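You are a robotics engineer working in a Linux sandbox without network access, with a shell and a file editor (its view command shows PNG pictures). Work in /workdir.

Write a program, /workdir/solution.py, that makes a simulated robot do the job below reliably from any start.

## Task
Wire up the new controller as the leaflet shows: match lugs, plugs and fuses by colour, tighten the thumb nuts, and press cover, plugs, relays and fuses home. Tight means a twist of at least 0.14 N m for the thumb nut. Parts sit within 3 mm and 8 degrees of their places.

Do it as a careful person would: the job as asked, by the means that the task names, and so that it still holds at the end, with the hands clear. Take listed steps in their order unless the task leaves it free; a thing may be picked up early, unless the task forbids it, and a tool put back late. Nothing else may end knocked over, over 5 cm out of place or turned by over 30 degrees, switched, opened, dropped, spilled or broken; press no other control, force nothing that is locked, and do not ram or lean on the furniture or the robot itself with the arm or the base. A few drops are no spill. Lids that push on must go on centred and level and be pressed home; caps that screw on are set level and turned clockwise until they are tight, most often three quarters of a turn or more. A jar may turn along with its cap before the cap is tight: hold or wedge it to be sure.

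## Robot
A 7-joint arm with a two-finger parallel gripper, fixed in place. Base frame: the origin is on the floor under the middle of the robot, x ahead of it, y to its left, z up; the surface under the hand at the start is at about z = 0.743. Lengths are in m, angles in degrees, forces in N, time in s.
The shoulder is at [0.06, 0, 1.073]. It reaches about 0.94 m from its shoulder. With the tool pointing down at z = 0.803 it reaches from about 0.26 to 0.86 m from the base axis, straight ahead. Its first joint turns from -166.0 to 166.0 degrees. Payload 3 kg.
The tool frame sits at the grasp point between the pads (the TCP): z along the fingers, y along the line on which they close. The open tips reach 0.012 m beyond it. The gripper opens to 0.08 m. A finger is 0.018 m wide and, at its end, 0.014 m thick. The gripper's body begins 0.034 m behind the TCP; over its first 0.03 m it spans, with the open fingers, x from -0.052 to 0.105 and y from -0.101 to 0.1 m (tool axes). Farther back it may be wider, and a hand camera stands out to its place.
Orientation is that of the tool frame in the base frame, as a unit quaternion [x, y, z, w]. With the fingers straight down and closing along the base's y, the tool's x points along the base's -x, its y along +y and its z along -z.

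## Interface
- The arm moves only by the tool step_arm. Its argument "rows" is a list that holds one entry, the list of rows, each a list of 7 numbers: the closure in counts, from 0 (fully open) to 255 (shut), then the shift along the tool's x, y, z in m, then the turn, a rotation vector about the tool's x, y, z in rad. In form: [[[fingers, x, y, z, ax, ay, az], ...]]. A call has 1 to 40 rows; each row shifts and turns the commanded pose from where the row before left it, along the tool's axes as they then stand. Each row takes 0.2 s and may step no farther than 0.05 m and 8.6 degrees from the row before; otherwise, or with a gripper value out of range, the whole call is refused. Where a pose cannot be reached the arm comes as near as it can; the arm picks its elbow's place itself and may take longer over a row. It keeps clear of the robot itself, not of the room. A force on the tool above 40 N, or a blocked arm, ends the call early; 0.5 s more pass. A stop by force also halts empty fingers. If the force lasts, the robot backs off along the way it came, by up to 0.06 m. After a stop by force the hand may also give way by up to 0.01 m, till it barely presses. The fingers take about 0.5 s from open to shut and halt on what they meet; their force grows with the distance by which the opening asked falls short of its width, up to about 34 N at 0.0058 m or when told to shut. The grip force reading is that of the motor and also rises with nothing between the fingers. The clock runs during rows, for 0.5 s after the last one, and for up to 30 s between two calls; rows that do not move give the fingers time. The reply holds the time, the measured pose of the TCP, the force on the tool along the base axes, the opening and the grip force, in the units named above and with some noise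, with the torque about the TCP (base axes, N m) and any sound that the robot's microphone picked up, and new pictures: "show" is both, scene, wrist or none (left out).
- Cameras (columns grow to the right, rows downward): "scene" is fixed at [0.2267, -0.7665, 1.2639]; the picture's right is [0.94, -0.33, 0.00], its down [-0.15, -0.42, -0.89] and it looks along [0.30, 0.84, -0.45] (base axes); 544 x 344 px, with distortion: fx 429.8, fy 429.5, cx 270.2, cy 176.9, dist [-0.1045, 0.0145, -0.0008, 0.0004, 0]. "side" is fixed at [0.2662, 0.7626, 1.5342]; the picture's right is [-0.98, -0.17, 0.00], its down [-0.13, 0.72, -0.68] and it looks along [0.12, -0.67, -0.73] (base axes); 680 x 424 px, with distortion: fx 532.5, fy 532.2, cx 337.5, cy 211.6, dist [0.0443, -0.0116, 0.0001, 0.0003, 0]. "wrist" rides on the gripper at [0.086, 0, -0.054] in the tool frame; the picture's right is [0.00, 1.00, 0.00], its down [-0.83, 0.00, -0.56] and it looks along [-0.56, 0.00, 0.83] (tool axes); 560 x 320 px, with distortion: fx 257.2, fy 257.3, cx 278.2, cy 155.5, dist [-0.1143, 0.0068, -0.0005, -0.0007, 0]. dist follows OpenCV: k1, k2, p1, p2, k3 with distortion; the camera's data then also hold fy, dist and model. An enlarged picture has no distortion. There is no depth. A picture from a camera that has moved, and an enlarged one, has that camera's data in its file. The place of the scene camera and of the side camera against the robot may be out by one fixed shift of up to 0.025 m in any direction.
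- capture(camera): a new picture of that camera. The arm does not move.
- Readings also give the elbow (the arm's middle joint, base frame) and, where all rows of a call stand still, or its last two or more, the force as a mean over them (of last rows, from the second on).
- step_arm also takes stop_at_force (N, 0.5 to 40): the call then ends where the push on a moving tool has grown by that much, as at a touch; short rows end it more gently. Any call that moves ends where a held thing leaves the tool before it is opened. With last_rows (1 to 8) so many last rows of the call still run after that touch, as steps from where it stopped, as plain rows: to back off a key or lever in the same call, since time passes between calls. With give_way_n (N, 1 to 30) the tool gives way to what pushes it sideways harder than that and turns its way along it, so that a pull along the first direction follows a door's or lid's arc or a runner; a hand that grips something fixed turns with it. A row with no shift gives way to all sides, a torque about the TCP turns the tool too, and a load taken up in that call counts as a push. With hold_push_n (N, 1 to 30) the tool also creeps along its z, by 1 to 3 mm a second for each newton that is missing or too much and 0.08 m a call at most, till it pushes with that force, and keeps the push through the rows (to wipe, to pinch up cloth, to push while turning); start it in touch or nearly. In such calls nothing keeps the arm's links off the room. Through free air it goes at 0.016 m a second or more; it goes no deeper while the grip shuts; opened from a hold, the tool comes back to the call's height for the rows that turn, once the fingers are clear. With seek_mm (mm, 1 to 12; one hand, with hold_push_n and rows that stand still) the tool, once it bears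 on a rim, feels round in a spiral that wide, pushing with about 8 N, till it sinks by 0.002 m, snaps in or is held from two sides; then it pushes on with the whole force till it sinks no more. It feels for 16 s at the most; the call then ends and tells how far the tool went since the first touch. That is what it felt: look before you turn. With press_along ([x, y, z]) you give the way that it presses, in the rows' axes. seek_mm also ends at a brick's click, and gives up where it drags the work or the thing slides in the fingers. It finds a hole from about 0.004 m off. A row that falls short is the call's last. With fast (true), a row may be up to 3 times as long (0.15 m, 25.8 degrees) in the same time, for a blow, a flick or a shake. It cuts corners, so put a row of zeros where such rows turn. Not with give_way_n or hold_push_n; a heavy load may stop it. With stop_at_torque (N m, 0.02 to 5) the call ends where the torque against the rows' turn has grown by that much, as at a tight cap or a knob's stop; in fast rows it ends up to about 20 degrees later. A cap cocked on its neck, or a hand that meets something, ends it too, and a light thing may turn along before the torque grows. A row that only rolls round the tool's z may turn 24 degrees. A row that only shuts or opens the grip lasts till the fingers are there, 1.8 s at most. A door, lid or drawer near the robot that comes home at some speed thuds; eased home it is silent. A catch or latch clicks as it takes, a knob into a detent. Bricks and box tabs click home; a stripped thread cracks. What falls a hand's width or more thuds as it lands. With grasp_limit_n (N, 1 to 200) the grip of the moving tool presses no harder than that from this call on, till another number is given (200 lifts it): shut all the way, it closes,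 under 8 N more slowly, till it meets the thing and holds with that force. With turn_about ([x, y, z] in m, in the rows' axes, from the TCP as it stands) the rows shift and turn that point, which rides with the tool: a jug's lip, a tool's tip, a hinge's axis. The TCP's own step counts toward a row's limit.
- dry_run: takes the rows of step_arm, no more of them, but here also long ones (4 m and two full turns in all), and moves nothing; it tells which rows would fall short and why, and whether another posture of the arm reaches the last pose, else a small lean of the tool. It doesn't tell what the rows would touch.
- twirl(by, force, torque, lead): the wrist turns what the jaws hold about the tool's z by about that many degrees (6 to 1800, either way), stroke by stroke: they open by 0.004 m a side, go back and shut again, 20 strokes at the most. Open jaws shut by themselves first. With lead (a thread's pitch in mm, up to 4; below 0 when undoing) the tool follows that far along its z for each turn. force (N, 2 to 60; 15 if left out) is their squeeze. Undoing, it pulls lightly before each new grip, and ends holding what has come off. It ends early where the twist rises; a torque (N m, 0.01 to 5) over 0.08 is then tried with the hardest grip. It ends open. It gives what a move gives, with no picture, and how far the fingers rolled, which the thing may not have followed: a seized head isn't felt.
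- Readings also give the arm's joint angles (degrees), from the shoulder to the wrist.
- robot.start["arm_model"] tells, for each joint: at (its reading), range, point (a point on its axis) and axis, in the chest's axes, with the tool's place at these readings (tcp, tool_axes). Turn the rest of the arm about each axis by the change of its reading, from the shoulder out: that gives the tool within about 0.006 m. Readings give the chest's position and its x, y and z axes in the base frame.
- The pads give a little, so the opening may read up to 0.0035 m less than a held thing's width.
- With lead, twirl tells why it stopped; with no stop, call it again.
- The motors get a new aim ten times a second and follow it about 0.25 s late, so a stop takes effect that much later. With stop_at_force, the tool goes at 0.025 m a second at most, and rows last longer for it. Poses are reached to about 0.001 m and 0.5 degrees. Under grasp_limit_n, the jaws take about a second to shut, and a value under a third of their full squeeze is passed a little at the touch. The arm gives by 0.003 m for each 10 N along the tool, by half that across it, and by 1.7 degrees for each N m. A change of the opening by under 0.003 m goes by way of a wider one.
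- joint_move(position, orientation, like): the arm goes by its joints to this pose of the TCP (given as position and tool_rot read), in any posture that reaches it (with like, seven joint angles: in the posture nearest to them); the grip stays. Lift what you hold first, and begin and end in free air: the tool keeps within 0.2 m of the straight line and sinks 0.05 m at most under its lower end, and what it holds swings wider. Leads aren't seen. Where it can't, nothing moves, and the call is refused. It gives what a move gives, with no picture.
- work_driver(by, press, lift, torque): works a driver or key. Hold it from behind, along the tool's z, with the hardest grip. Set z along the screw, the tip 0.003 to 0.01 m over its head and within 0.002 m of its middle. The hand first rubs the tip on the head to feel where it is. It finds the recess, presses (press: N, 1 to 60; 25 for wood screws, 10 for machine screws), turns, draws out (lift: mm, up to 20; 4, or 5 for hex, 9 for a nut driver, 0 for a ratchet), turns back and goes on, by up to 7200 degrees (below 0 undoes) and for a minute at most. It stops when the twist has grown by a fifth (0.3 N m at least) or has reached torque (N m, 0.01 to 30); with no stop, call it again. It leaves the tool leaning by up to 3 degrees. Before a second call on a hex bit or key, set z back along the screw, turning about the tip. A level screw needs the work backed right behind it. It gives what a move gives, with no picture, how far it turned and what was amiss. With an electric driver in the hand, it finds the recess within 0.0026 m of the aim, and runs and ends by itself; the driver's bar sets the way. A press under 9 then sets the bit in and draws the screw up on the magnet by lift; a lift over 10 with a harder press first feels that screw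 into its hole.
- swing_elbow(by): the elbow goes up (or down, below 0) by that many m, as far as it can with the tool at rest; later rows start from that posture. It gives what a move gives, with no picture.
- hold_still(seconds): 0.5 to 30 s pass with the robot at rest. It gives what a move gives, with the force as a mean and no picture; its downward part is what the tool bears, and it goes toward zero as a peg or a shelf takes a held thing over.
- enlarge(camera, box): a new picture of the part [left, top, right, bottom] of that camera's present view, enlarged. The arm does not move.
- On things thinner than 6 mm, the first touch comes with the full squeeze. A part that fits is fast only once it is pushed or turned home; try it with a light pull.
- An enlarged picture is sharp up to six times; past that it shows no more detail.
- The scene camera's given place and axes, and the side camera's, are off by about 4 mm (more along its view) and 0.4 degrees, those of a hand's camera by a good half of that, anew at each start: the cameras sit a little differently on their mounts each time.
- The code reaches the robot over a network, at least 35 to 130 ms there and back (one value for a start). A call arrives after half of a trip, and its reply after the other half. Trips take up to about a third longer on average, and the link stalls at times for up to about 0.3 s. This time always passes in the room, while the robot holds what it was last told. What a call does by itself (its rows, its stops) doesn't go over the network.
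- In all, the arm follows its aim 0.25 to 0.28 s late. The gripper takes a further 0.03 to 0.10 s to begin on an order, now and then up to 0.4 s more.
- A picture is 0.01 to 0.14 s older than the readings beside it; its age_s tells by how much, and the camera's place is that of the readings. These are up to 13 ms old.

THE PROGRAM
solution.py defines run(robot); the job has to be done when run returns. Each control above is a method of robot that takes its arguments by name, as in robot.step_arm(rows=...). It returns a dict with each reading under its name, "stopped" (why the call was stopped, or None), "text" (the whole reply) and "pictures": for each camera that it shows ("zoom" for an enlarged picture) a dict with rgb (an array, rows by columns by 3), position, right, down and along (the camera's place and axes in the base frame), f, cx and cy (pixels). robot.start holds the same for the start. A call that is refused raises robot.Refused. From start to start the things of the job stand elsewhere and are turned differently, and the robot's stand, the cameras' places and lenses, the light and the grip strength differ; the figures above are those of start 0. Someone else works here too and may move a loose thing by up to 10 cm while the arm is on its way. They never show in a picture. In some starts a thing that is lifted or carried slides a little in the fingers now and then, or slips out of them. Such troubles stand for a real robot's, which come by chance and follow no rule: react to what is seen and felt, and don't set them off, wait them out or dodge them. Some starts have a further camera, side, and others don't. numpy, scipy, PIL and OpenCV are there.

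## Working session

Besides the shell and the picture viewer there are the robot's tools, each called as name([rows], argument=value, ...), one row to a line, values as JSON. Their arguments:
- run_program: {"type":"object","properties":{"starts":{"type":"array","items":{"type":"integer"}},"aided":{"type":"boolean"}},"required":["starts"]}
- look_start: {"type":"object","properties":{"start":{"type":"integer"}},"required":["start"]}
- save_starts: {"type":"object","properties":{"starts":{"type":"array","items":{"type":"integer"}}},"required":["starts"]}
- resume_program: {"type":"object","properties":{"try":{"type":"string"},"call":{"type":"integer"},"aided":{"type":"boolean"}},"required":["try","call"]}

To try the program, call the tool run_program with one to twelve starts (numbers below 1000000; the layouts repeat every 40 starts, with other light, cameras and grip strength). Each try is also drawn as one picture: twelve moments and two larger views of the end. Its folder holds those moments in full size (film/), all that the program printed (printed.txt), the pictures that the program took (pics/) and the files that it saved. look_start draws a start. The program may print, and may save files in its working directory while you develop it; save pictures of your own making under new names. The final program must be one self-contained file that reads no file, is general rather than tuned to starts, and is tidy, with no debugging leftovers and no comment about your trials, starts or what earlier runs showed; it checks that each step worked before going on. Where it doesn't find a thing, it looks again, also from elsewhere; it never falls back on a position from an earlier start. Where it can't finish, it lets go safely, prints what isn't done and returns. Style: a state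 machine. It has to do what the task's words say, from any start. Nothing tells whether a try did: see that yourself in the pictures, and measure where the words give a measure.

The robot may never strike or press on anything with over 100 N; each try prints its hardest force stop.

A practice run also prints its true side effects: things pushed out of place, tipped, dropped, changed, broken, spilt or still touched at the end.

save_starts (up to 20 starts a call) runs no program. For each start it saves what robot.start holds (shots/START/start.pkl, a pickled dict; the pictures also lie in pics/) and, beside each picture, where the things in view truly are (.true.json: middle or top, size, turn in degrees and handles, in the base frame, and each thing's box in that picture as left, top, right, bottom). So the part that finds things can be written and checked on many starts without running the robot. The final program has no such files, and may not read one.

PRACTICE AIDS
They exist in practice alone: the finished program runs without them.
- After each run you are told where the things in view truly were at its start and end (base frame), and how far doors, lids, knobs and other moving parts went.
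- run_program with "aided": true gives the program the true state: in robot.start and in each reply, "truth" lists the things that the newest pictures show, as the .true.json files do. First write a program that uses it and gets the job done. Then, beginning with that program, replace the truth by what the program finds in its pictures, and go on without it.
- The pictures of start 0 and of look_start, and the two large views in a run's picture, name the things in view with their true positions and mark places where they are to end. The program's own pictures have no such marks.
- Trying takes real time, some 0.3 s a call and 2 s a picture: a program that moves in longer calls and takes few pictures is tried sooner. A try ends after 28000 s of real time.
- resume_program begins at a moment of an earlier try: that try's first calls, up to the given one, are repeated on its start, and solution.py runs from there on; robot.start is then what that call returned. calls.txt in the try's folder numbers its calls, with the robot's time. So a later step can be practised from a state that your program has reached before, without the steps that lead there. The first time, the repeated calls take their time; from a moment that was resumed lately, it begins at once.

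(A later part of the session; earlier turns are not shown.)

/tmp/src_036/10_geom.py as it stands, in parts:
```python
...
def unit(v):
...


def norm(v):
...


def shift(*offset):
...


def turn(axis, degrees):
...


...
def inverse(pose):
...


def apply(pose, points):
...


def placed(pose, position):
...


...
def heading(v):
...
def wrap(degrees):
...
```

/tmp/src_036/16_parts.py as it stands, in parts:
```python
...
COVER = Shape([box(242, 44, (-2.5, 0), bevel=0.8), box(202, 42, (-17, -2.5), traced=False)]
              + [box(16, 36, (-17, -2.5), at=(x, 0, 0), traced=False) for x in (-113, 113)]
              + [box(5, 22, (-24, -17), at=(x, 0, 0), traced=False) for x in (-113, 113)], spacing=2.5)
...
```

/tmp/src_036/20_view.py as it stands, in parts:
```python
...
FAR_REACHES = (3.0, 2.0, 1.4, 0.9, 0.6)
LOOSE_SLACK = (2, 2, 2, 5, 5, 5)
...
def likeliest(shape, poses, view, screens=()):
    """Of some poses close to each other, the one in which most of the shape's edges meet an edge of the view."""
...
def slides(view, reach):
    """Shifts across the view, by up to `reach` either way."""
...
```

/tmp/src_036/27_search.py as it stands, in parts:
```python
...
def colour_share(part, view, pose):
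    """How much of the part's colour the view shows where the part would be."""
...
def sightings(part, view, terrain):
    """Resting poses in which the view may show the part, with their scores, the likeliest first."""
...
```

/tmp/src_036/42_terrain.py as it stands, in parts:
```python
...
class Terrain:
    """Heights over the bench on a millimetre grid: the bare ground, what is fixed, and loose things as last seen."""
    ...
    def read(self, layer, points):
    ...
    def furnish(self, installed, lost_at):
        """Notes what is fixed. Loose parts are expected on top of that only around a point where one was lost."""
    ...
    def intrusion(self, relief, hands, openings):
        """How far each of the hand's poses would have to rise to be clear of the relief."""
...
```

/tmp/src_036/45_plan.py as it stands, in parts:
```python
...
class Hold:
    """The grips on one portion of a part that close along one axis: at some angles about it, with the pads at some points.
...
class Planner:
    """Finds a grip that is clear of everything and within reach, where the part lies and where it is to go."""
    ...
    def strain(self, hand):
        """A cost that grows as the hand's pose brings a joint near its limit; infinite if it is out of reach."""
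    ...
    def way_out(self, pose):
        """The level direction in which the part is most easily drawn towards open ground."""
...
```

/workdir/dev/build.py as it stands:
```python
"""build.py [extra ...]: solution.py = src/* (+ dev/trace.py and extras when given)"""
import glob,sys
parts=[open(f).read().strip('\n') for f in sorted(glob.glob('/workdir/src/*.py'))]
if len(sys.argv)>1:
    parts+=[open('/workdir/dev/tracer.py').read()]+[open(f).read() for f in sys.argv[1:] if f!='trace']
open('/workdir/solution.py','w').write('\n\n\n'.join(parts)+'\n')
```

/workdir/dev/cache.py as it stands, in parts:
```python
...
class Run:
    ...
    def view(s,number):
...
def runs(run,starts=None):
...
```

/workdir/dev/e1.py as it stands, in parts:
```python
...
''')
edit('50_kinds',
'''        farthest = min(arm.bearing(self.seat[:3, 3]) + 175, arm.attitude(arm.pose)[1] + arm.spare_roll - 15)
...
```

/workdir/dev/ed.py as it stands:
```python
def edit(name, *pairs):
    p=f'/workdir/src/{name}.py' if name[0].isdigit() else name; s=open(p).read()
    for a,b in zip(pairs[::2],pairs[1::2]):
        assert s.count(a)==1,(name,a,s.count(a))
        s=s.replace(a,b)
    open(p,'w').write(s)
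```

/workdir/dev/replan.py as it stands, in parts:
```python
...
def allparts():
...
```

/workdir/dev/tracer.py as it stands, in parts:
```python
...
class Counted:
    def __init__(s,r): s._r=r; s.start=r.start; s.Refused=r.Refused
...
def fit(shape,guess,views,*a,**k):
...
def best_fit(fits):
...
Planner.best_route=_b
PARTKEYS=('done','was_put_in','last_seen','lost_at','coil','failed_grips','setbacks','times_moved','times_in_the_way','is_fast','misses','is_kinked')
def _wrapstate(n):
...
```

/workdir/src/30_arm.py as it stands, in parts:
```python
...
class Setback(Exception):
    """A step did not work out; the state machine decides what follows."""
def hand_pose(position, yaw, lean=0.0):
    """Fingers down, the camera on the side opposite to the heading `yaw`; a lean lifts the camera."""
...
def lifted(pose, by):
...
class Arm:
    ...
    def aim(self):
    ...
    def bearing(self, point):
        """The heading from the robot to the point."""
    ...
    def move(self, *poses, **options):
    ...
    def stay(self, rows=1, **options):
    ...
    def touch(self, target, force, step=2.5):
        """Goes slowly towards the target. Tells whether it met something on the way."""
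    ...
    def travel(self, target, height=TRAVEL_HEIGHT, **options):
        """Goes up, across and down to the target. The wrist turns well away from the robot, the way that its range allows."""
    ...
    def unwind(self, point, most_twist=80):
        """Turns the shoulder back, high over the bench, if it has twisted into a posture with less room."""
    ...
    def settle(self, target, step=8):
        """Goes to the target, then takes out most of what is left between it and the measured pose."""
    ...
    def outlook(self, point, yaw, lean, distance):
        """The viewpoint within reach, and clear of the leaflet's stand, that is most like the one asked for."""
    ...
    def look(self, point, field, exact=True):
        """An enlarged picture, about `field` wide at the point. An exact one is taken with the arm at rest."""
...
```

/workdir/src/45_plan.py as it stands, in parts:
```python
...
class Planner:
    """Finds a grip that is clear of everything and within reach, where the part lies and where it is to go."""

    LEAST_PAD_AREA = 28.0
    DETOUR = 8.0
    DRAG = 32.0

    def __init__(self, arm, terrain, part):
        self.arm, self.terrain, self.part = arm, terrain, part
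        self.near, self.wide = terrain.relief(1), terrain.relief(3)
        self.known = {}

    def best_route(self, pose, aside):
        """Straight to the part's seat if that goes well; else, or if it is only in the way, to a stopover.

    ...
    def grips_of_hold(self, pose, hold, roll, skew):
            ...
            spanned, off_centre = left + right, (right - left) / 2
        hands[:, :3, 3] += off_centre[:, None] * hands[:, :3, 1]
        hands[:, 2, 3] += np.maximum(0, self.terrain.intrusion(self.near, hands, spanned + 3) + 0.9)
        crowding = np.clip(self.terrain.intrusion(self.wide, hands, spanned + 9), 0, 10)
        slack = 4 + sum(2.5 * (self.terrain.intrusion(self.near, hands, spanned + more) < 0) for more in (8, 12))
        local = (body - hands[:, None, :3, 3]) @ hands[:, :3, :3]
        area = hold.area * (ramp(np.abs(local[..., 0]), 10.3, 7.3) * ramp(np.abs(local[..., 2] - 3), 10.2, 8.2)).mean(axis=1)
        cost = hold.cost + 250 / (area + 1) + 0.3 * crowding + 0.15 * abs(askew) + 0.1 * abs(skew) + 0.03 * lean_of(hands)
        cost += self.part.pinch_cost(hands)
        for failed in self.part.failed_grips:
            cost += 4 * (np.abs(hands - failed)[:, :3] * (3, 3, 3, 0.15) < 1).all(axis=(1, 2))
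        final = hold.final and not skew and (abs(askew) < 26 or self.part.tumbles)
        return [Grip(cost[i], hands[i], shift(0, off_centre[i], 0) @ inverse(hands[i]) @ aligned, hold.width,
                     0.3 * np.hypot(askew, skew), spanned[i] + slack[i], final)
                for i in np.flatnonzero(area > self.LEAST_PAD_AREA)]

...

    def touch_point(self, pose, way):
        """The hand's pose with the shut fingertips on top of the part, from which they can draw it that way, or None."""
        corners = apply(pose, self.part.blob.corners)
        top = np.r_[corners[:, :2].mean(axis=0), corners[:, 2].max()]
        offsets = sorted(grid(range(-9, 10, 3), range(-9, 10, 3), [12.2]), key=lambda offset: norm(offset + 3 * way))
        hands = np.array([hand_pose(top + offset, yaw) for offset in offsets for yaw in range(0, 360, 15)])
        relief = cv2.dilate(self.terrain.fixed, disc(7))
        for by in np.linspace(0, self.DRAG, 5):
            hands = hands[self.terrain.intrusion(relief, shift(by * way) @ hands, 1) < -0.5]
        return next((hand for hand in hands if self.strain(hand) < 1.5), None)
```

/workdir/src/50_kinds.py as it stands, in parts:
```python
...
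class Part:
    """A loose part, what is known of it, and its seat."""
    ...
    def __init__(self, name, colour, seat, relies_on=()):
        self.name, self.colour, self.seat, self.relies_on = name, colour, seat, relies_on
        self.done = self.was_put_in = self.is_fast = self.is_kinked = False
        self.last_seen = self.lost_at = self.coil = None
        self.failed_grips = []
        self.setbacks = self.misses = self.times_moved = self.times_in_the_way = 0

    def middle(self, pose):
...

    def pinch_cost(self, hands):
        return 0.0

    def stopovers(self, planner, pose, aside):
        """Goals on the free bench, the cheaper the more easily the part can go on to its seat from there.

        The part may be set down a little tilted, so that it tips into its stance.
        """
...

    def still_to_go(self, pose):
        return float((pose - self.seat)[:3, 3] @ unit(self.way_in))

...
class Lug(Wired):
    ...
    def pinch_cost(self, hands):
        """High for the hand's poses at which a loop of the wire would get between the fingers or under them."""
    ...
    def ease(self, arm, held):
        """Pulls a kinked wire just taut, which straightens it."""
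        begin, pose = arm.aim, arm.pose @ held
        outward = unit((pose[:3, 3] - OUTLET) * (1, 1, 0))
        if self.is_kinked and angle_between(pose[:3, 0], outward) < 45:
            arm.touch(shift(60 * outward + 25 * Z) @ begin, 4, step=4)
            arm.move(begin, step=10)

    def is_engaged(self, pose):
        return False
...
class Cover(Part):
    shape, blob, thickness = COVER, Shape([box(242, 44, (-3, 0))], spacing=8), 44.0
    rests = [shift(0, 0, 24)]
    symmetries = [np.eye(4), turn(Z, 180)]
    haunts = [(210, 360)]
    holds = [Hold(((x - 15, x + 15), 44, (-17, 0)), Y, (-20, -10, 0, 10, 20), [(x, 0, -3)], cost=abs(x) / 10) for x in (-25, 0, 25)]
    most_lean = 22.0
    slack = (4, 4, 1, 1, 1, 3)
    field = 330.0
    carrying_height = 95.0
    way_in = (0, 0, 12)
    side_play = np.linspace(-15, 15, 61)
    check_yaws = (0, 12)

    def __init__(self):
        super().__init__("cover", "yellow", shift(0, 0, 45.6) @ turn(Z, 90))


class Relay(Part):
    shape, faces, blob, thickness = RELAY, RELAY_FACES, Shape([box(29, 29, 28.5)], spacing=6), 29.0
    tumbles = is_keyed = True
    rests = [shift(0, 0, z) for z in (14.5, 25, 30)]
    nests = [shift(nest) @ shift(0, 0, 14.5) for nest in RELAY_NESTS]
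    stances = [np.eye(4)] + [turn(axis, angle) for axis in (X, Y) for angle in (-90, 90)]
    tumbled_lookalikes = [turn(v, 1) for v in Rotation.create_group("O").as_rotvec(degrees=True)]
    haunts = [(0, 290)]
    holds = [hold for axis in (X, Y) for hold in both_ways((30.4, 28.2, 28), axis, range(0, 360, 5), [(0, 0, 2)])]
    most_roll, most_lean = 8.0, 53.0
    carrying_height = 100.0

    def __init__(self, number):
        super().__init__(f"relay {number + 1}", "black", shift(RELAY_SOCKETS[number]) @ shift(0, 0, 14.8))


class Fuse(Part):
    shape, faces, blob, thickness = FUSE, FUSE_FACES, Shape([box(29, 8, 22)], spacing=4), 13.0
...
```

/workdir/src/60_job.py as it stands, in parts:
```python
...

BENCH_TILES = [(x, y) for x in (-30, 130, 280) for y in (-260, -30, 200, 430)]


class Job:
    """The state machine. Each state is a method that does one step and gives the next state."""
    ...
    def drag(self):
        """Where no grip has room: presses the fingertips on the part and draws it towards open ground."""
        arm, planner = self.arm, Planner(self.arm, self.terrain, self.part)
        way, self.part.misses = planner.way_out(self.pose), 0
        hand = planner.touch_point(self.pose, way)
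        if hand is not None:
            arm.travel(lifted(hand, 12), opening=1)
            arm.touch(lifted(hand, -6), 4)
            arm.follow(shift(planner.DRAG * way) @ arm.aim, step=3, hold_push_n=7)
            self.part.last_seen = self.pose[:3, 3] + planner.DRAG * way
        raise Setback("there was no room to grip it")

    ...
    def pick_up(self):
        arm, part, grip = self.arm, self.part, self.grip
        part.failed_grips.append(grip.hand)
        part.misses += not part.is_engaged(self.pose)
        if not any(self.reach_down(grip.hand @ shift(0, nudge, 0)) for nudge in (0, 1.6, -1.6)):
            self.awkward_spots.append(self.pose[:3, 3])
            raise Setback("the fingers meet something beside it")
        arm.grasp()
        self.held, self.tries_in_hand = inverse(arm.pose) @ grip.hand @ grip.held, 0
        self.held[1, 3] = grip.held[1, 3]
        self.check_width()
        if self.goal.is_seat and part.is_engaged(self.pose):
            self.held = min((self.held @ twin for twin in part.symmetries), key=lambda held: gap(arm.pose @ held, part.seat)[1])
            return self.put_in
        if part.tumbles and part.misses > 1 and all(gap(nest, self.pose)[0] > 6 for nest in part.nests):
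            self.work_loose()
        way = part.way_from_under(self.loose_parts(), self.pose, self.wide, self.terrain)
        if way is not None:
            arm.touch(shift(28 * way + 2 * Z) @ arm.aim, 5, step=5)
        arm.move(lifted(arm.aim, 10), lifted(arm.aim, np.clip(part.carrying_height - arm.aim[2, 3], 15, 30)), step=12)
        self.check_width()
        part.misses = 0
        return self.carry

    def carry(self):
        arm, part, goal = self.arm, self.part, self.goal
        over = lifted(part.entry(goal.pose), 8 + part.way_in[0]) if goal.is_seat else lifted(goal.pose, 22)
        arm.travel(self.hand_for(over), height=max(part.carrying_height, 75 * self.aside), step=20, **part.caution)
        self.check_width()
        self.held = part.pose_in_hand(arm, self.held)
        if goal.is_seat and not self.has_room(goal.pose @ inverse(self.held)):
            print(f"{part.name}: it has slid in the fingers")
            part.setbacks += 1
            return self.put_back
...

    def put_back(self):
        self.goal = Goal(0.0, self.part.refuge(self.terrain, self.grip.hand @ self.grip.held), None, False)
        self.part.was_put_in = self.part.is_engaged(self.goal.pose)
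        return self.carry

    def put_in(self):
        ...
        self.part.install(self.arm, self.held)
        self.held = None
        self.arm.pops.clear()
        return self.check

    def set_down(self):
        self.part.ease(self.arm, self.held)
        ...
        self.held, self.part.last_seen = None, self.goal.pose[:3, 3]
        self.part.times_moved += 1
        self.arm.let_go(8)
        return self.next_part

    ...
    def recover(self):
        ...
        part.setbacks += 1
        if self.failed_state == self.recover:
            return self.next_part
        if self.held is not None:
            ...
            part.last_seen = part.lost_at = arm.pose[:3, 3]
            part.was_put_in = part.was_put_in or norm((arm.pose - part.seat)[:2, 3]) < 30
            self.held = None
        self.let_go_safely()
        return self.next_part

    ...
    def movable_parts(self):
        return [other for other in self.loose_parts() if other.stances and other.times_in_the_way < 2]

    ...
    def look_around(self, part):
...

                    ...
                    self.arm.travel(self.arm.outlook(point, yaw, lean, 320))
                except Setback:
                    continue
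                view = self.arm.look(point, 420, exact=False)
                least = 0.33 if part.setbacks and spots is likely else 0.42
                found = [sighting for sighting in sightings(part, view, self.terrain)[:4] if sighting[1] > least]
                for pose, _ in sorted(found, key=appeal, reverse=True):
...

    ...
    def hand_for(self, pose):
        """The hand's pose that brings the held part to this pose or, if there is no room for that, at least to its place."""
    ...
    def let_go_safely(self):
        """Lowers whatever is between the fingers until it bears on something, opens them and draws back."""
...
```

```bash
cd /workdir/dev; cat > e2.py <<'E'
from ed import edit
edit('45_plan',
'''        cost += self.part.pinch_cost(hands)
        for failed in self.part.failed_grips:
            cost += 4 * (np.abs(hands - failed)[:, :3] * (3, 3, 3, 0.15) < 1).all(axis=(1, 2))
''','''        cost += self.part.pinch_cost(hands) + 4 * self.part.times_tried(hands)
''',
'''    DRAG = 32.0
''','''    DRAG, RAKE = 32.0, 20.0
''',
'''    def touch_point(self, pose, way):''','''    def rake(self, pose, way):
        """The hand's first and last pose for pushing the part about that way with an edge of the shut fingertips, or None."""
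        corners = apply(pose, self.part.blob.corners)
        top = np.r_[corners[:, :2].mean(axis=0), corners[:, 2].max()]
        for depth, lean, angle in itertools.product((8, 6, 4), (0, 25, 45), sorted(range(-60, 61, 5), key=abs)):
            ahead = apply(turn(Z, angle), way)
            behind = ((top - corners) @ ahead).max() + 1.5 + depth * np.tan(np.radians(lean))
            hand = hand_pose(top - behind * ahead - depth * Z, heading(ahead), lean) @ shift(8.8, 0, -12.2)
            stroke = np.linspace(hand, shift(self.RAKE * ahead) @ hand, 5)
            blocked = max(*self.terrain.intrusion(self.near, stroke[:1], 1), *self.terrain.intrusion(self.terrain.fixed, stroke, 1))
            if blocked < -0.5 and not self.part.times_tried(hand) and self.strain(hand) < 1.5:
                return hand, stroke[-1]
        return None

    def touch_point(self, pose, way):''')
edit('50_kinds',
'''        self.failed_grips = []
''','''        self.tried_hands = []
''',
'''    def pinch_cost(self, hands):
        return 0.0
''','''    def pinch_cost(self, hands):
        return 0.0

    def times_tried(self, hands):
        """How often the hand has been at about each of these poses to move the part."""
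        return sum((np.abs(hands - tried)[..., :3, :] * (3, 3, 3, 0.15) < 1).all(axis=(-1, -2)) for tried in self.tried_hands)
''',
'''        """Pulls a kinked wire just taut, which straightens it."""
''','''        """Pulls a kinked wire just taut, which straightens it, and bends one back that pushes the lug past its stud."""
''',
'''            arm.move(begin, step=10)

    def is_engaged''','''        elif self.is_near_seat(pose[:3, 3]):
            arm.touch(shift(min(45, 10 * self.setbacks), 0, 0) @ begin, 4, step=4)
        arm.move(begin, step=10)

    def is_engaged''',
'''    def still_to_go(self, pose):''','''    def is_near_seat(self, point):
        return point is not None and norm((point - self.seat[:3, 3])[:2]) < 30

    def still_to_go(self, pose):''',
'''    holds = [Hold(((x - 15, x + 15), 44, (-17, 0)), Y, (-20, -10, 0, 10, 20), [(x, 0, -3)], cost=abs(x) / 10) for x in (-25, 0, 25)]
''','''    holds = [Hold(((x - 9, x + 9), 44, (-17, -5)), Y, (-20, -10, 0, 10, 20), [(x, 0, -3)], cost=abs(x) / 10)
             for x in range(-40, 41, 5)]
''',
'''    carrying_height = 95.0
''','''    carrying_height = 84.0
''',
'''        super().__init__("cover", "yellow", shift(0, 0, 45.6) @ turn(Z, 90))
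''','''        super().__init__("cover", "yellow", shift(0, 0, 45.6) @ turn(Z, 90))

    def identify(self, arm, terrain, rough, wide):
        """A cover that has been dropped may lie askew on top of anything, so it is looked at from a second side."""
        pose, views = super().identify(arm, terrain, rough, wide)
        if pose is not None and self.lost_at is not None:
            arm.travel(arm.outlook(pose[:3, 3], 0, 50, 260))
            views.append(arm.look(pose[:3, 3], self.field))
            pose, _ = fit(COVER, pose, views, (4, 4, 4, 8, 8, 3), (6, 4, *FAR_REACHES))
        return pose, views

    def lying_pose(self, view, rough):
        """Only its ends tell its place along its length, and only its length tells how high it lies."""
        pose, _ = fit(COVER, rough, [view], self.slack, FAR_REACHES)
        ray = unit(view.eye - pose[:3, 3])
        slides_along = np.array([shift(by * X) for by in np.arange(-60, 60, 0.5)])
        guesses = [likeliest(COVER, shift(by * ray) @ pose @ slides_along, view) for by in range(-30, 31, 5)]
        pose, quality = best_fit(fit(COVER, guess, [view], (4, 4, 3, 2, 2, 3), FAR_REACHES) for guess in guesses)
        return pose, quality * (colour_share(self, view, pose) > 0.6)
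''')
import re
for f in ('50_kinds',):
    p=f'/workdir/src/{f}.py'; s=open(p).read(); s=s.replace('carrying_height = 100.0','carrying_height = 85.0'); open(p,'w').write(s)
edit('60_job',
'part.failed_grips.append(grip.hand)','part.tried_hands.append(grip.hand)',
'''        """Where no grip has room: presses the fingertips on the part and draws it towards open ground."""
        arm, planner = self.arm, Planner(self.arm, self.terrain, self.part)
        way, self.part.misses = planner.way_out(self.pose), 0
        hand = planner.touch_point(self.pose, way)
        if hand is not None:
''','''        """Where no grip has room: rakes the part towards open ground, or presses the fingertips on it and draws it there."""
        arm, part, planner = self.arm, self.part, Planner(self.arm, self.terrain, self.part)
        way, part.misses = planner.way_out(self.pose), 0
        stroke, hand = planner.rake(self.pose, way), planner.touch_point(self.pose, way)
        if stroke:
            part.tried_hands.append(stroke[0])
            arm.travel(lifted(stroke[0], 20), opening=1)
            arm.settle(lifted(stroke[0], 14))
            arm.touch(stroke[0], 5)
            arm.touch(shift((stroke[1] - stroke[0])[:3, 3]) @ arm.aim, 12)
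        elif hand is not None:
''',
'''            self.part.last_seen = self.pose[:3, 3] + planner.DRAG * way
''','''        part.last_seen = self.pose[:3, 3] + planner.RAKE * way
''',
'''        arm.travel(self.hand_for(over), height=max(part.carrying_height, 75 * self.aside), step=20, **part.caution)
''','''        height = max(part.carrying_height, 75 * self.aside)
        if part.tumbles and arm.pose[1, 3] > 0 > over[1, 3] + 100:
            for x, y in WAY_ROUND_BLOCK:
                arm.travel(placed(arm.aim, (x, min(y, arm.pose[1, 3]), height)), height=height, step=20)
        arm.travel(self.hand_for(over), height=height, step=20, **part.caution)
''',
'''for y in (-260, -30, 200, 430)]
''','''for y in (-260, -30, 200, 430)]
# Parts that could bounce off the bench if they fell are carried over its middle.
WAY_ROUND_BLOCK = [(110, 200), (110, -130)]
''',
'''        self.part.times_moved += 1
''','''        self.part.times_moved += 1
        self.part.was_put_in = self.part.is_near_seat(self.part.last_seen)
''',
'''        self.part.was_put_in = self.part.is_engaged(self.goal.pose)
        return self.carry''','''        return self.carry''',
'''        if self.failed_state == self.recover:
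''','''        part.done &= part.setbacks <= self.MOST_SETBACKS
        if self.failed_state == self.recover:
''',
'''            part.was_put_in = part.was_put_in or norm((arm.pose - part.seat)[:2, 3]) < 30
            self.held = None
        self.let_go_safely()
''','''            self.held = None
        part.was_put_in |= self.failed_state != self.check and part.is_near_seat(part.last_seen)
        self.let_go_safely()
        arm.unwind(arm.pose[:3, 3], most_twist=45)
''',
'''                except Setback:
                    continue
''','''                except Setback:
                    if self.arm.reply["stopped"]:
                        raise
                    continue
''',
'''other.times_in_the_way < 2]''','''other.times_in_the_way < 2 + min(other.setbacks, 3)]''')
edit('tracer.py',"'failed_grips'","'tried_hands'")
E
python e2.py; python build.py trace; cat > t_cov.py <<'E'
from cache import *
import time
for r in (28,29,36):
  for R in runs(r):
    P=allparts()['cover']; T=Terrain(); last=None; o=[]
    for v in R.views('','cover'):
        w=v.e['where']
        if w.startswith('look_around'): last=v
        if w.startswith('identify') and last is not None:
            st=v.e['st']; T.furnish([allparts()[k] for k in st['done']],st['parts']['cover']['lost_at'])
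            S=sightings(P,last,T)
            if not S: continue
            rough=min(S,key=lambda s:norm(s[0][:3,3]-v.e['point']))[0]; rough=placed(rough,v.e['point'])
            a=Part.lying_pose(P,v,rough); t=time.time(); b=P.lying_pose(v,rough)
            print(r,R.start,v.e['n'],f'old q{a[1]:.2f}',np.round(a[0][:3,3],1),f'new q{b[1]:.2f}',np.round(b[0][:3,3],1),np.round(b[0][:3,2],2),f'{time.time()-t:.1f}s')
E
python t_cov.py
```

```text
28 133 542 old q0.96 [148.5 333.5  21.2] new q0.00 [159.6 331.1  22.7] [-0.   -0.01  1.  ] 0.4s
28 133 581 old q0.98 [162.8 329.9  23. ] new q0.98 [165.  329.4  22.7] [ 0.01 -0.03  1.  ] 0.5s
28 134 558 old q0.78 [224.4 305.9  22.4] new q0.94 [217.4 307.2  26.5] [-0.02  0.01  1.  ] 0.5s
28 135 538 old q1.00 [175.1 373.2  20.4] new q1.00 [175.1 373.5  19.8] [-0.    0.01  1.  ] 0.5s
28 140 588 old q0.97 [297.  364.2  22.2] new q0.98 [295.7 364.   24.3] [-0.01  0.01  1.  ] 0.5s
28 141 558 old q0.91 [215.1 317.   21.3] new q0.93 [213.8 317.1  21.9] [-0.01  0.01  1.  ] 0.5s
28 141 567 old q0.99 [292.6 285.3  22.4] new q0.99 [297.8 285.2  21.2] [0.01 0.02 1.  ] 0.5s
28 143 599 old q0.77 [176.3 311.6  22. ] new q0.96 [174.7 313.2  27.6] [0.03 0.03 1.  ] 0.5s
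28 144 530 old q0.99 [175.3 344.5  21.9] new q1.00 [179.4 344.9  19.9] [0.02 0.04 1.  ] 0.5s
28 145 795 old q0.98 [305.5 306.3  21.4] new q0.99 [312.2 305.   22.1] [-0. -0.  1.] 0.5s
28 146 500 old q1.00 [164.9 323.7  21.1] new q1.00 [172.3 322.9  17. ] [0.04 0.04 1.  ] 0.5s
28 147 525 old q1.00 [186.5 350.2  20.9] new q1.00 [186.5 350.2  20.6] [-0. -0.  1.] 0.5s
28 148 508 old q1.00 [203.7 310.6  21.4] new q1.00 [205.4 310.3  20.5] [0.01 0.01 1.  ] 0.5s
28 151 497 old q0.62 [156.5 297.5  21.2] new q1.00 [159.9 295.4  17.1] [0.   0.04 1.  ] 0.5s
29 136 490 old q0.99 [261.2 352.8  20.8] new q1.00 [265.2 353.7  17.9] [-0.02  0.01  1.  ] 0.5s
29 137 584 old q0.84 [256.1 341.2  23.3] new q1.00 [244.4 343.8  24.9] [ 0.   -0.02  1.  ] 0.5s
29 138 652 old q0.93 [203.8 364.8  20.6] new q0.94 [204.  364.9  19.2] [-0.02 -0.01  1.  ] 0.5s
29 139 678 old q1.00 [198.5 367.9  22. ] new q1.00 [198.6 367.9  21.9] [-0.   -0.01  1.  ] 0.5s
29 142 520 old q0.98 [192.3 321.8  21.8] new q1.00 [189.1 322.1  23.8] [-0.01 -0.    1.  ] 0.5s
29 149 547 old q0.99 [188.9 365.7  21. ] new q1.00 [189.  365.9  20.5] [-0.01 -0.01  1.  ] 0.5s
29 150 605 old q1.00 [188.9 324.1  21.7] new q1.00 [190.  323.9  20.3] [0.   0.02 1.  ] 0.5s
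29 152 502 old q1.00 [187.4 317.2  19.7] new q1.00 [187.6 316.9  17.6] [-0.02  0.    1.  ] 0.5s
29 153 728 old q0.90 [121.5 315.7  22.1] new q0.98 [175.3 313.4  21.3] [0.03 0.03 1.  ] 0.4s
29 153 804 old q1.00 [170.6 312.6  21.3] new q1.00 [174.8 312.4  19.7] [-0.   -0.01  1.  ] 0.5s
29 154 491 old q1.00 [170.  370.3  20. ] new q1.00 [169.9 370.6  19.3] [-0.    0.01  1.  ] 0.5s
29 155 572 old q0.99 [172.5 304.8  21. ] new q0.99 [174.5 304.5  18.8] [-0.01  0.03  1.  ] 0.5s
29 156 617 old q0.95 [168.7 351.6  23.4] new q1.00 [168.8 351.1  24.6] [ 0.01 -0.06  1.  ] 0.5s
36 157 682 old q0.99 [246.9 318.7  20.2] new q1.00 [251.6 318.3  16.3] [-0.02  0.01  1.  ] 0.5s
36 158 1031 old q1.00 [239.  360.3  20.5] new q1.00 [239.7 360.1  18.7] [-0.01  0.01  1.  ] 0.5s
36 159 501 old q0.98 [204.  357.2  20.5] new q0.99 [204.3 357.4  19.1] [-0.01 -0.    1.  ] 0.5s
36 160 1012 old q0.87 [175.9 330.2  21.6] new q1.00 [202.2 329.6  20.8] [0.   0.02 1.  ] 0.5s
36 160 1060 old q1.00 [200.1 329.9  21.1] new q1.00 [201.4 329.9  20.3] [ 0. -0.  1.] 0.5s
36 161 617 old q0.99 [244.  366.3  20.9] new q1.00 [247.7 366.3  19.2] [-0.   -0.01  1.  ] 0.6s
36 162 715 old q0.90 [132.  323.2  22.5] new q1.00 [174.9 319.   18.8] [0.05 0.05 1.  ] 0.5s
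36 162 740 old q0.88 [-16.5  46.3  45.2] new q0.88 [-16.7  46.   46.1] [ 0.02 -0.06  1.  ] 0.6s
36 162 761 old q0.66 [-39.7 -21.2  23.7] new q0.87 [-32.3   5.1  18.4] [-0.01 -0.03  1.  ] 0.5s
36 162 777 old q0.00 [  81.2 -679.3   21.1] new q0.00 [  73.6 -685.1   28.2] [ 0. -0.  1.] 0.5s
36 162 790 old q0.00 [-79.3 150.1  24. ] new q0.00 [-77.8 149.7  19.1] [ 0. -0.  1.] 0.3s
36 162 807 old q0.29 [-15.1  43.   24. ] new q0.89 [-20.5  46.6  50.6] [-0.03 -0.05  1.  ] 0.5s
36 162 812 old q0.67 [-18.8  45.7  31.5] new q0.87 [-19.   48.1  19.9] [-0.01 -0.03  1.  ] 0.5s
36 162 831 old q0.76 [-90.8  84.3  30.6] new q0.86 [-83.6  75.7   0.7] [ 0.1  -0.02  0.99] 0.6s
36 162 847 old q0.85 [-98.1  83.7  21.6] new q0.91 [-89.7  89.   -8.7] [ 0.11 -0.04  0.99] 0.5s
36 162 857 old q0.79 [-95.4  90.8  21.8] new q0.91 [-85.9  99.6  -7.9] [ 0.1  -0.04  0.99] 0.5s
36 162 908 old q0.82 [-95.5  97.2  21.7] new q0.92 [-86.4 103.1  -8.1] [ 0.1  -0.04  0.99] 0.5s
36 164 605 old q1.00 [170.5 372.3  23.2] new q1.00 [172.4 373.2  23. ] [0.01 0.05 1.  ] 0.5s
36 167 1057 old q0.95 [297.1 357.1  21.4] new q0.96 [303.2 358.4  17.6] [-0.03  0.02  1.  ] 0.5s
36 167 1111 old q0.97 [303.9 360.4  21.3] new q0.98 [304.3 360.1  19.3] [-0.03  0.02  1.  ] 0.5s
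36 171 576 old q0.99 [152.4 318.2  20.9] new q0.99 [154.6 318.2  18.2] [-0.02  0.03  1.  ] 0.5s
36 177 943 old q0.97 [244.3 344.1  23.5] new q0.99 [247.1 343.4  23.3] [ 0.01 -0.02  1.  ] 0.5s
36 178 782 old q0.88 [203.5 364.6  21. ] new q0.90 [188.3 366.   35.6] [0.   0.01 1.  ] 0.5s
36 190 703 old q1.00 [190.  323.5  22.3] new q1.00 [190.1 323.4  21.5] [0.01 0.04 1.  ] 0.5s
```

```bash
cd /workdir/dev; cat ../ex/short.py ../ex/lugs.py; python - <<'E'
import re
p='/workdir/src/50_kinds.py'; s=open(p).read()
a=s.index('''    def identify(self, arm, terrain, rough, wide):
        """A cover that'''); b=s.index('class Relay')
s=s[:a]+'''    def identify(self, arm, terrain, rough, wide):
        """Only its ends tell how high it lies and where along its length, so it is looked at from its side."""
        (pose, quality), views = self.lying_pose(wide, rough), []
        yaw = min(heading(pose[:3, 1]), heading(-pose[:3, 1]), key=lambda yaw: abs(wrap(yaw - arm.bearing(pose[:3, 3]))))
        lengthwise = np.array([shift(by * X) for by in np.arange(-70, 70, 0.5)])
        for lean in (5, 40):
            if quality < 0.25 or colour_share(self, wide, pose) < 0.35:
                return None, views
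            arm.travel(arm.outlook(pose[:3, 3], yaw, lean, 250))
            view = arm.look(pose[:3, 3], 400)
            views.append(view)
            ray = unit(view.eye - pose[:3, 3])
            pose, _ = fit(COVER, likeliest(COVER, slides(view, 20) @ pose, view), [view], self.slack, FAR_REACHES)
            guesses = [likeliest(COVER, shift(by * ray) @ pose @ lengthwise, view) for by in range(-30, 31, 5)]
            pose, quality = best_fit(fit(COVER, guess, views, LOOSE_SLACK, FAR_REACHES) for guess in guesses)
        return pose if quality > self.LEAST_QUALITY else None, views


'''+s[b:]
open(p,'w').write(s)
E
cat > ../ex/cover.py <<'E'
_ji=Job.__init__
def _j(self,robot):
    _ji(self,robot); self.pressed_in=self.parts=[p for p in self.parts if p.name=='cover']; self.drops=1
    self.rng=np.random.default_rng(int(1e4*abs(robot.start['wrist_force'][0])+1e5*robot.start['position'][0]))
Job.__init__=_j
_ci=Cover.identify
def _c(self,arm,*a):
    p,v=_ci(self,arm,*a)
    if p is not None: print('   COVER base',np.round(apply(inverse(arm.mount.to_work)@p,-12*Z),1),np.round(p[:3,2],2))
    return p,v
Cover.identify=_c
_pi=Job.put_in
def put_in(self):
    if self.drops:
        self.drops-=1; a=self.arm
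        a.travel(shift(self.rng.uniform(0,40),self.rng.uniform(0,120),18)@a.aim@turn(Z,self.rng.uniform(-25,25)),height=0); a.stay(opening=70); a.move(lifted(a.aim,20)); a.stay(opening=0)
        raise Setback('scripted drop')
    return _pi(self)
Job.put_in=put_in
TIME_LIMIT=330
E
python build.py ../ex/cover.py 2>&1 || (cd ..; python dev/build.py ex/cover.py); cat build.py
```

```text
_js=Job.__init__
def _j1(self,robot):
    _js(self,robot)
    self.parts=[p for p in self.parts if ('black' in p.name or not isinstance(p,(Lug,Nut,Plug)))]
    self.pressed_in=[p for p in self.pressed_in if p in self.parts]
    for q in self.parts: q.relies_on=[]
Job.__init__=_j1
TIME_LIMIT=1300
_js=Job.__init__
def _j1(self,robot):
    _js(self,robot)
    self.parts=[p for p in self.parts if isinstance(p,Lug)]
    self.pressed_in=list(self.parts)
Job.__init__=_j1
_fin=Job.finish
def finish(self):
    self.arm.travel(self.arm.outlook(np.array([110,20,5.]),0,-3,320)); self.arm.look(np.array([110,20,5.]),420,exact=False)
    return _fin(self)
Job.finish=finish
TIME_LIMIT=900
"""build.py [extra ...]: solution.py = src/* (+ dev/trace.py and extras when given)"""
import glob,sys
parts=[open(f).read().strip('\n') for f in sorted(glob.glob('/workdir/src/*.py'))]
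if len(sys.argv)>1:
    parts+=[open('/workdir/dev/tracer.py').read()]+[open(f).read() for f in sys.argv[1:] if f!='trace']
open('/workdir/solution.py','w').write('\n\n\n'.join(parts)+'\n')
```

```bash
cd /workdir && ls && ls src dev ex && wc -l src/*.py && cat ex/cover.py && ls runs | tail -5
```

```text
__pycache__
dev
ex
pics
runs
shots
solution.py
src
start0
dev:
_e.py
_v.py
boot.py
build.py
cache.py
e1.py
e2.py
ed.py
ends.py
exlib.py
jt.py
lib.py
m_board.py
m_board2.py
m_board3.py
m_dims.py
m_par.py
m_parts.py
measure.py
mk_first.py
mk_kinks.py
mk_white.py
mont.py
pics.py
replan.py
resume.py
seq.py
show.py
stats.py
sum.sh
t_a.py
t_app.py
t_boards.py
t_body.py
t_body2.py
t_c.py
t_coil.py
t_cov.py
t_find.py
t_flat.py
t_flat2.py
t_flip.py
t_fuse40.py
t_hand.py
t_hand2.py
t_id.py
t_id2.py
t_id3.py
t_j.py
t_kinks.py
t_lay.py
t_leaf.py
t_lugs40.py
t_nut.py
t_nut2.py
t_nut3.py
t_off.py
t_plan.py
t_post.py
t_q.py
t_reach.py
t_reach2.py
t_rel.py
t_share.py
t_short.py
t_sight.py
t_slide.py
t_spot.py
t_stud.py
t_table.py
t_tension.py
t_ter.py
t_tum1.py
t_tum2.py
t_tum3.py
t_tum4.py
t_tum5.py
t_tum6.py
t_under.py
t_under2.py
t_unw.py
t_white.py
t_white2.py
t_wire.py
t_yellow.py
tr.sh
tracer.py
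tri.py
tt.sh
tum.py
wires.py

ex:
_resume.py
all1.py
collect.py
cov.py
cover.py
fine.py
lean.py
lugs.py
nut.py
only.py
ring.py
rock.py
short.py
survey.py
t_close.py
t_slide.py
t_unw.py
tq.py

src:
00_head.py
10_geom.py
15_model.py
16_parts.py
20_view.py
25_colour.py
27_search.py
30_arm.py
40_site.py
42_terrain.py
45_plan.py
50_kinds.py
60_job.py
    16 src/00_head.py
   196 src/10_geom.py
    83 src/15_model.py
    37 src/16_parts.py
   177 src/20_view.py
    88 src/25_colour.py
   163 src/27_search.py
   302 src/30_arm.py
    78 src/40_site.py
   123 src/42_terrain.py
   171 src/45_plan.py
   600 src/50_kinds.py
   367 src/60_job.py
  2401 total
_ji=Job.__init__
def _j(self,robot):
    _ji(self,robot); self.pressed_in=self.parts=[p for p in self.parts if p.name=='cover']; self.drops=1
    self.rng=np.random.default_rng(int(1e4*abs(robot.start['wrist_force'][0])+1e5*robot.start['position'][0]))
Job.__init__=_j
_ci=Cover.identify
def _c(self,arm,*a):
    p,v=_ci(self,arm,*a)
    if p is not None: print('   COVER base',np.round(apply(inverse(arm.mount.to_work)@p,-12*Z),1),np.round(p[:3,2],2))
    return p,v
Cover.identify=_c
_pi=Job.put_in
def put_in(self):
    if self.drops:
        self.drops-=1; a=self.arm
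        a.travel(shift(self.rng.uniform(0,40),self.rng.uniform(0,120),18)@a.aim@turn(Z,self.rng.uniform(-25,25)),height=0); a.stay(opening=70); a.move(lifted(a.aim,20)); a.stay(opening=0)
        raise Setback('scripted drop')
    return _pi(self)
Job.put_in=put_in
TIME_LIMIT=330
036_start167
036_start171
036_start177
036_start178
036_start190
```

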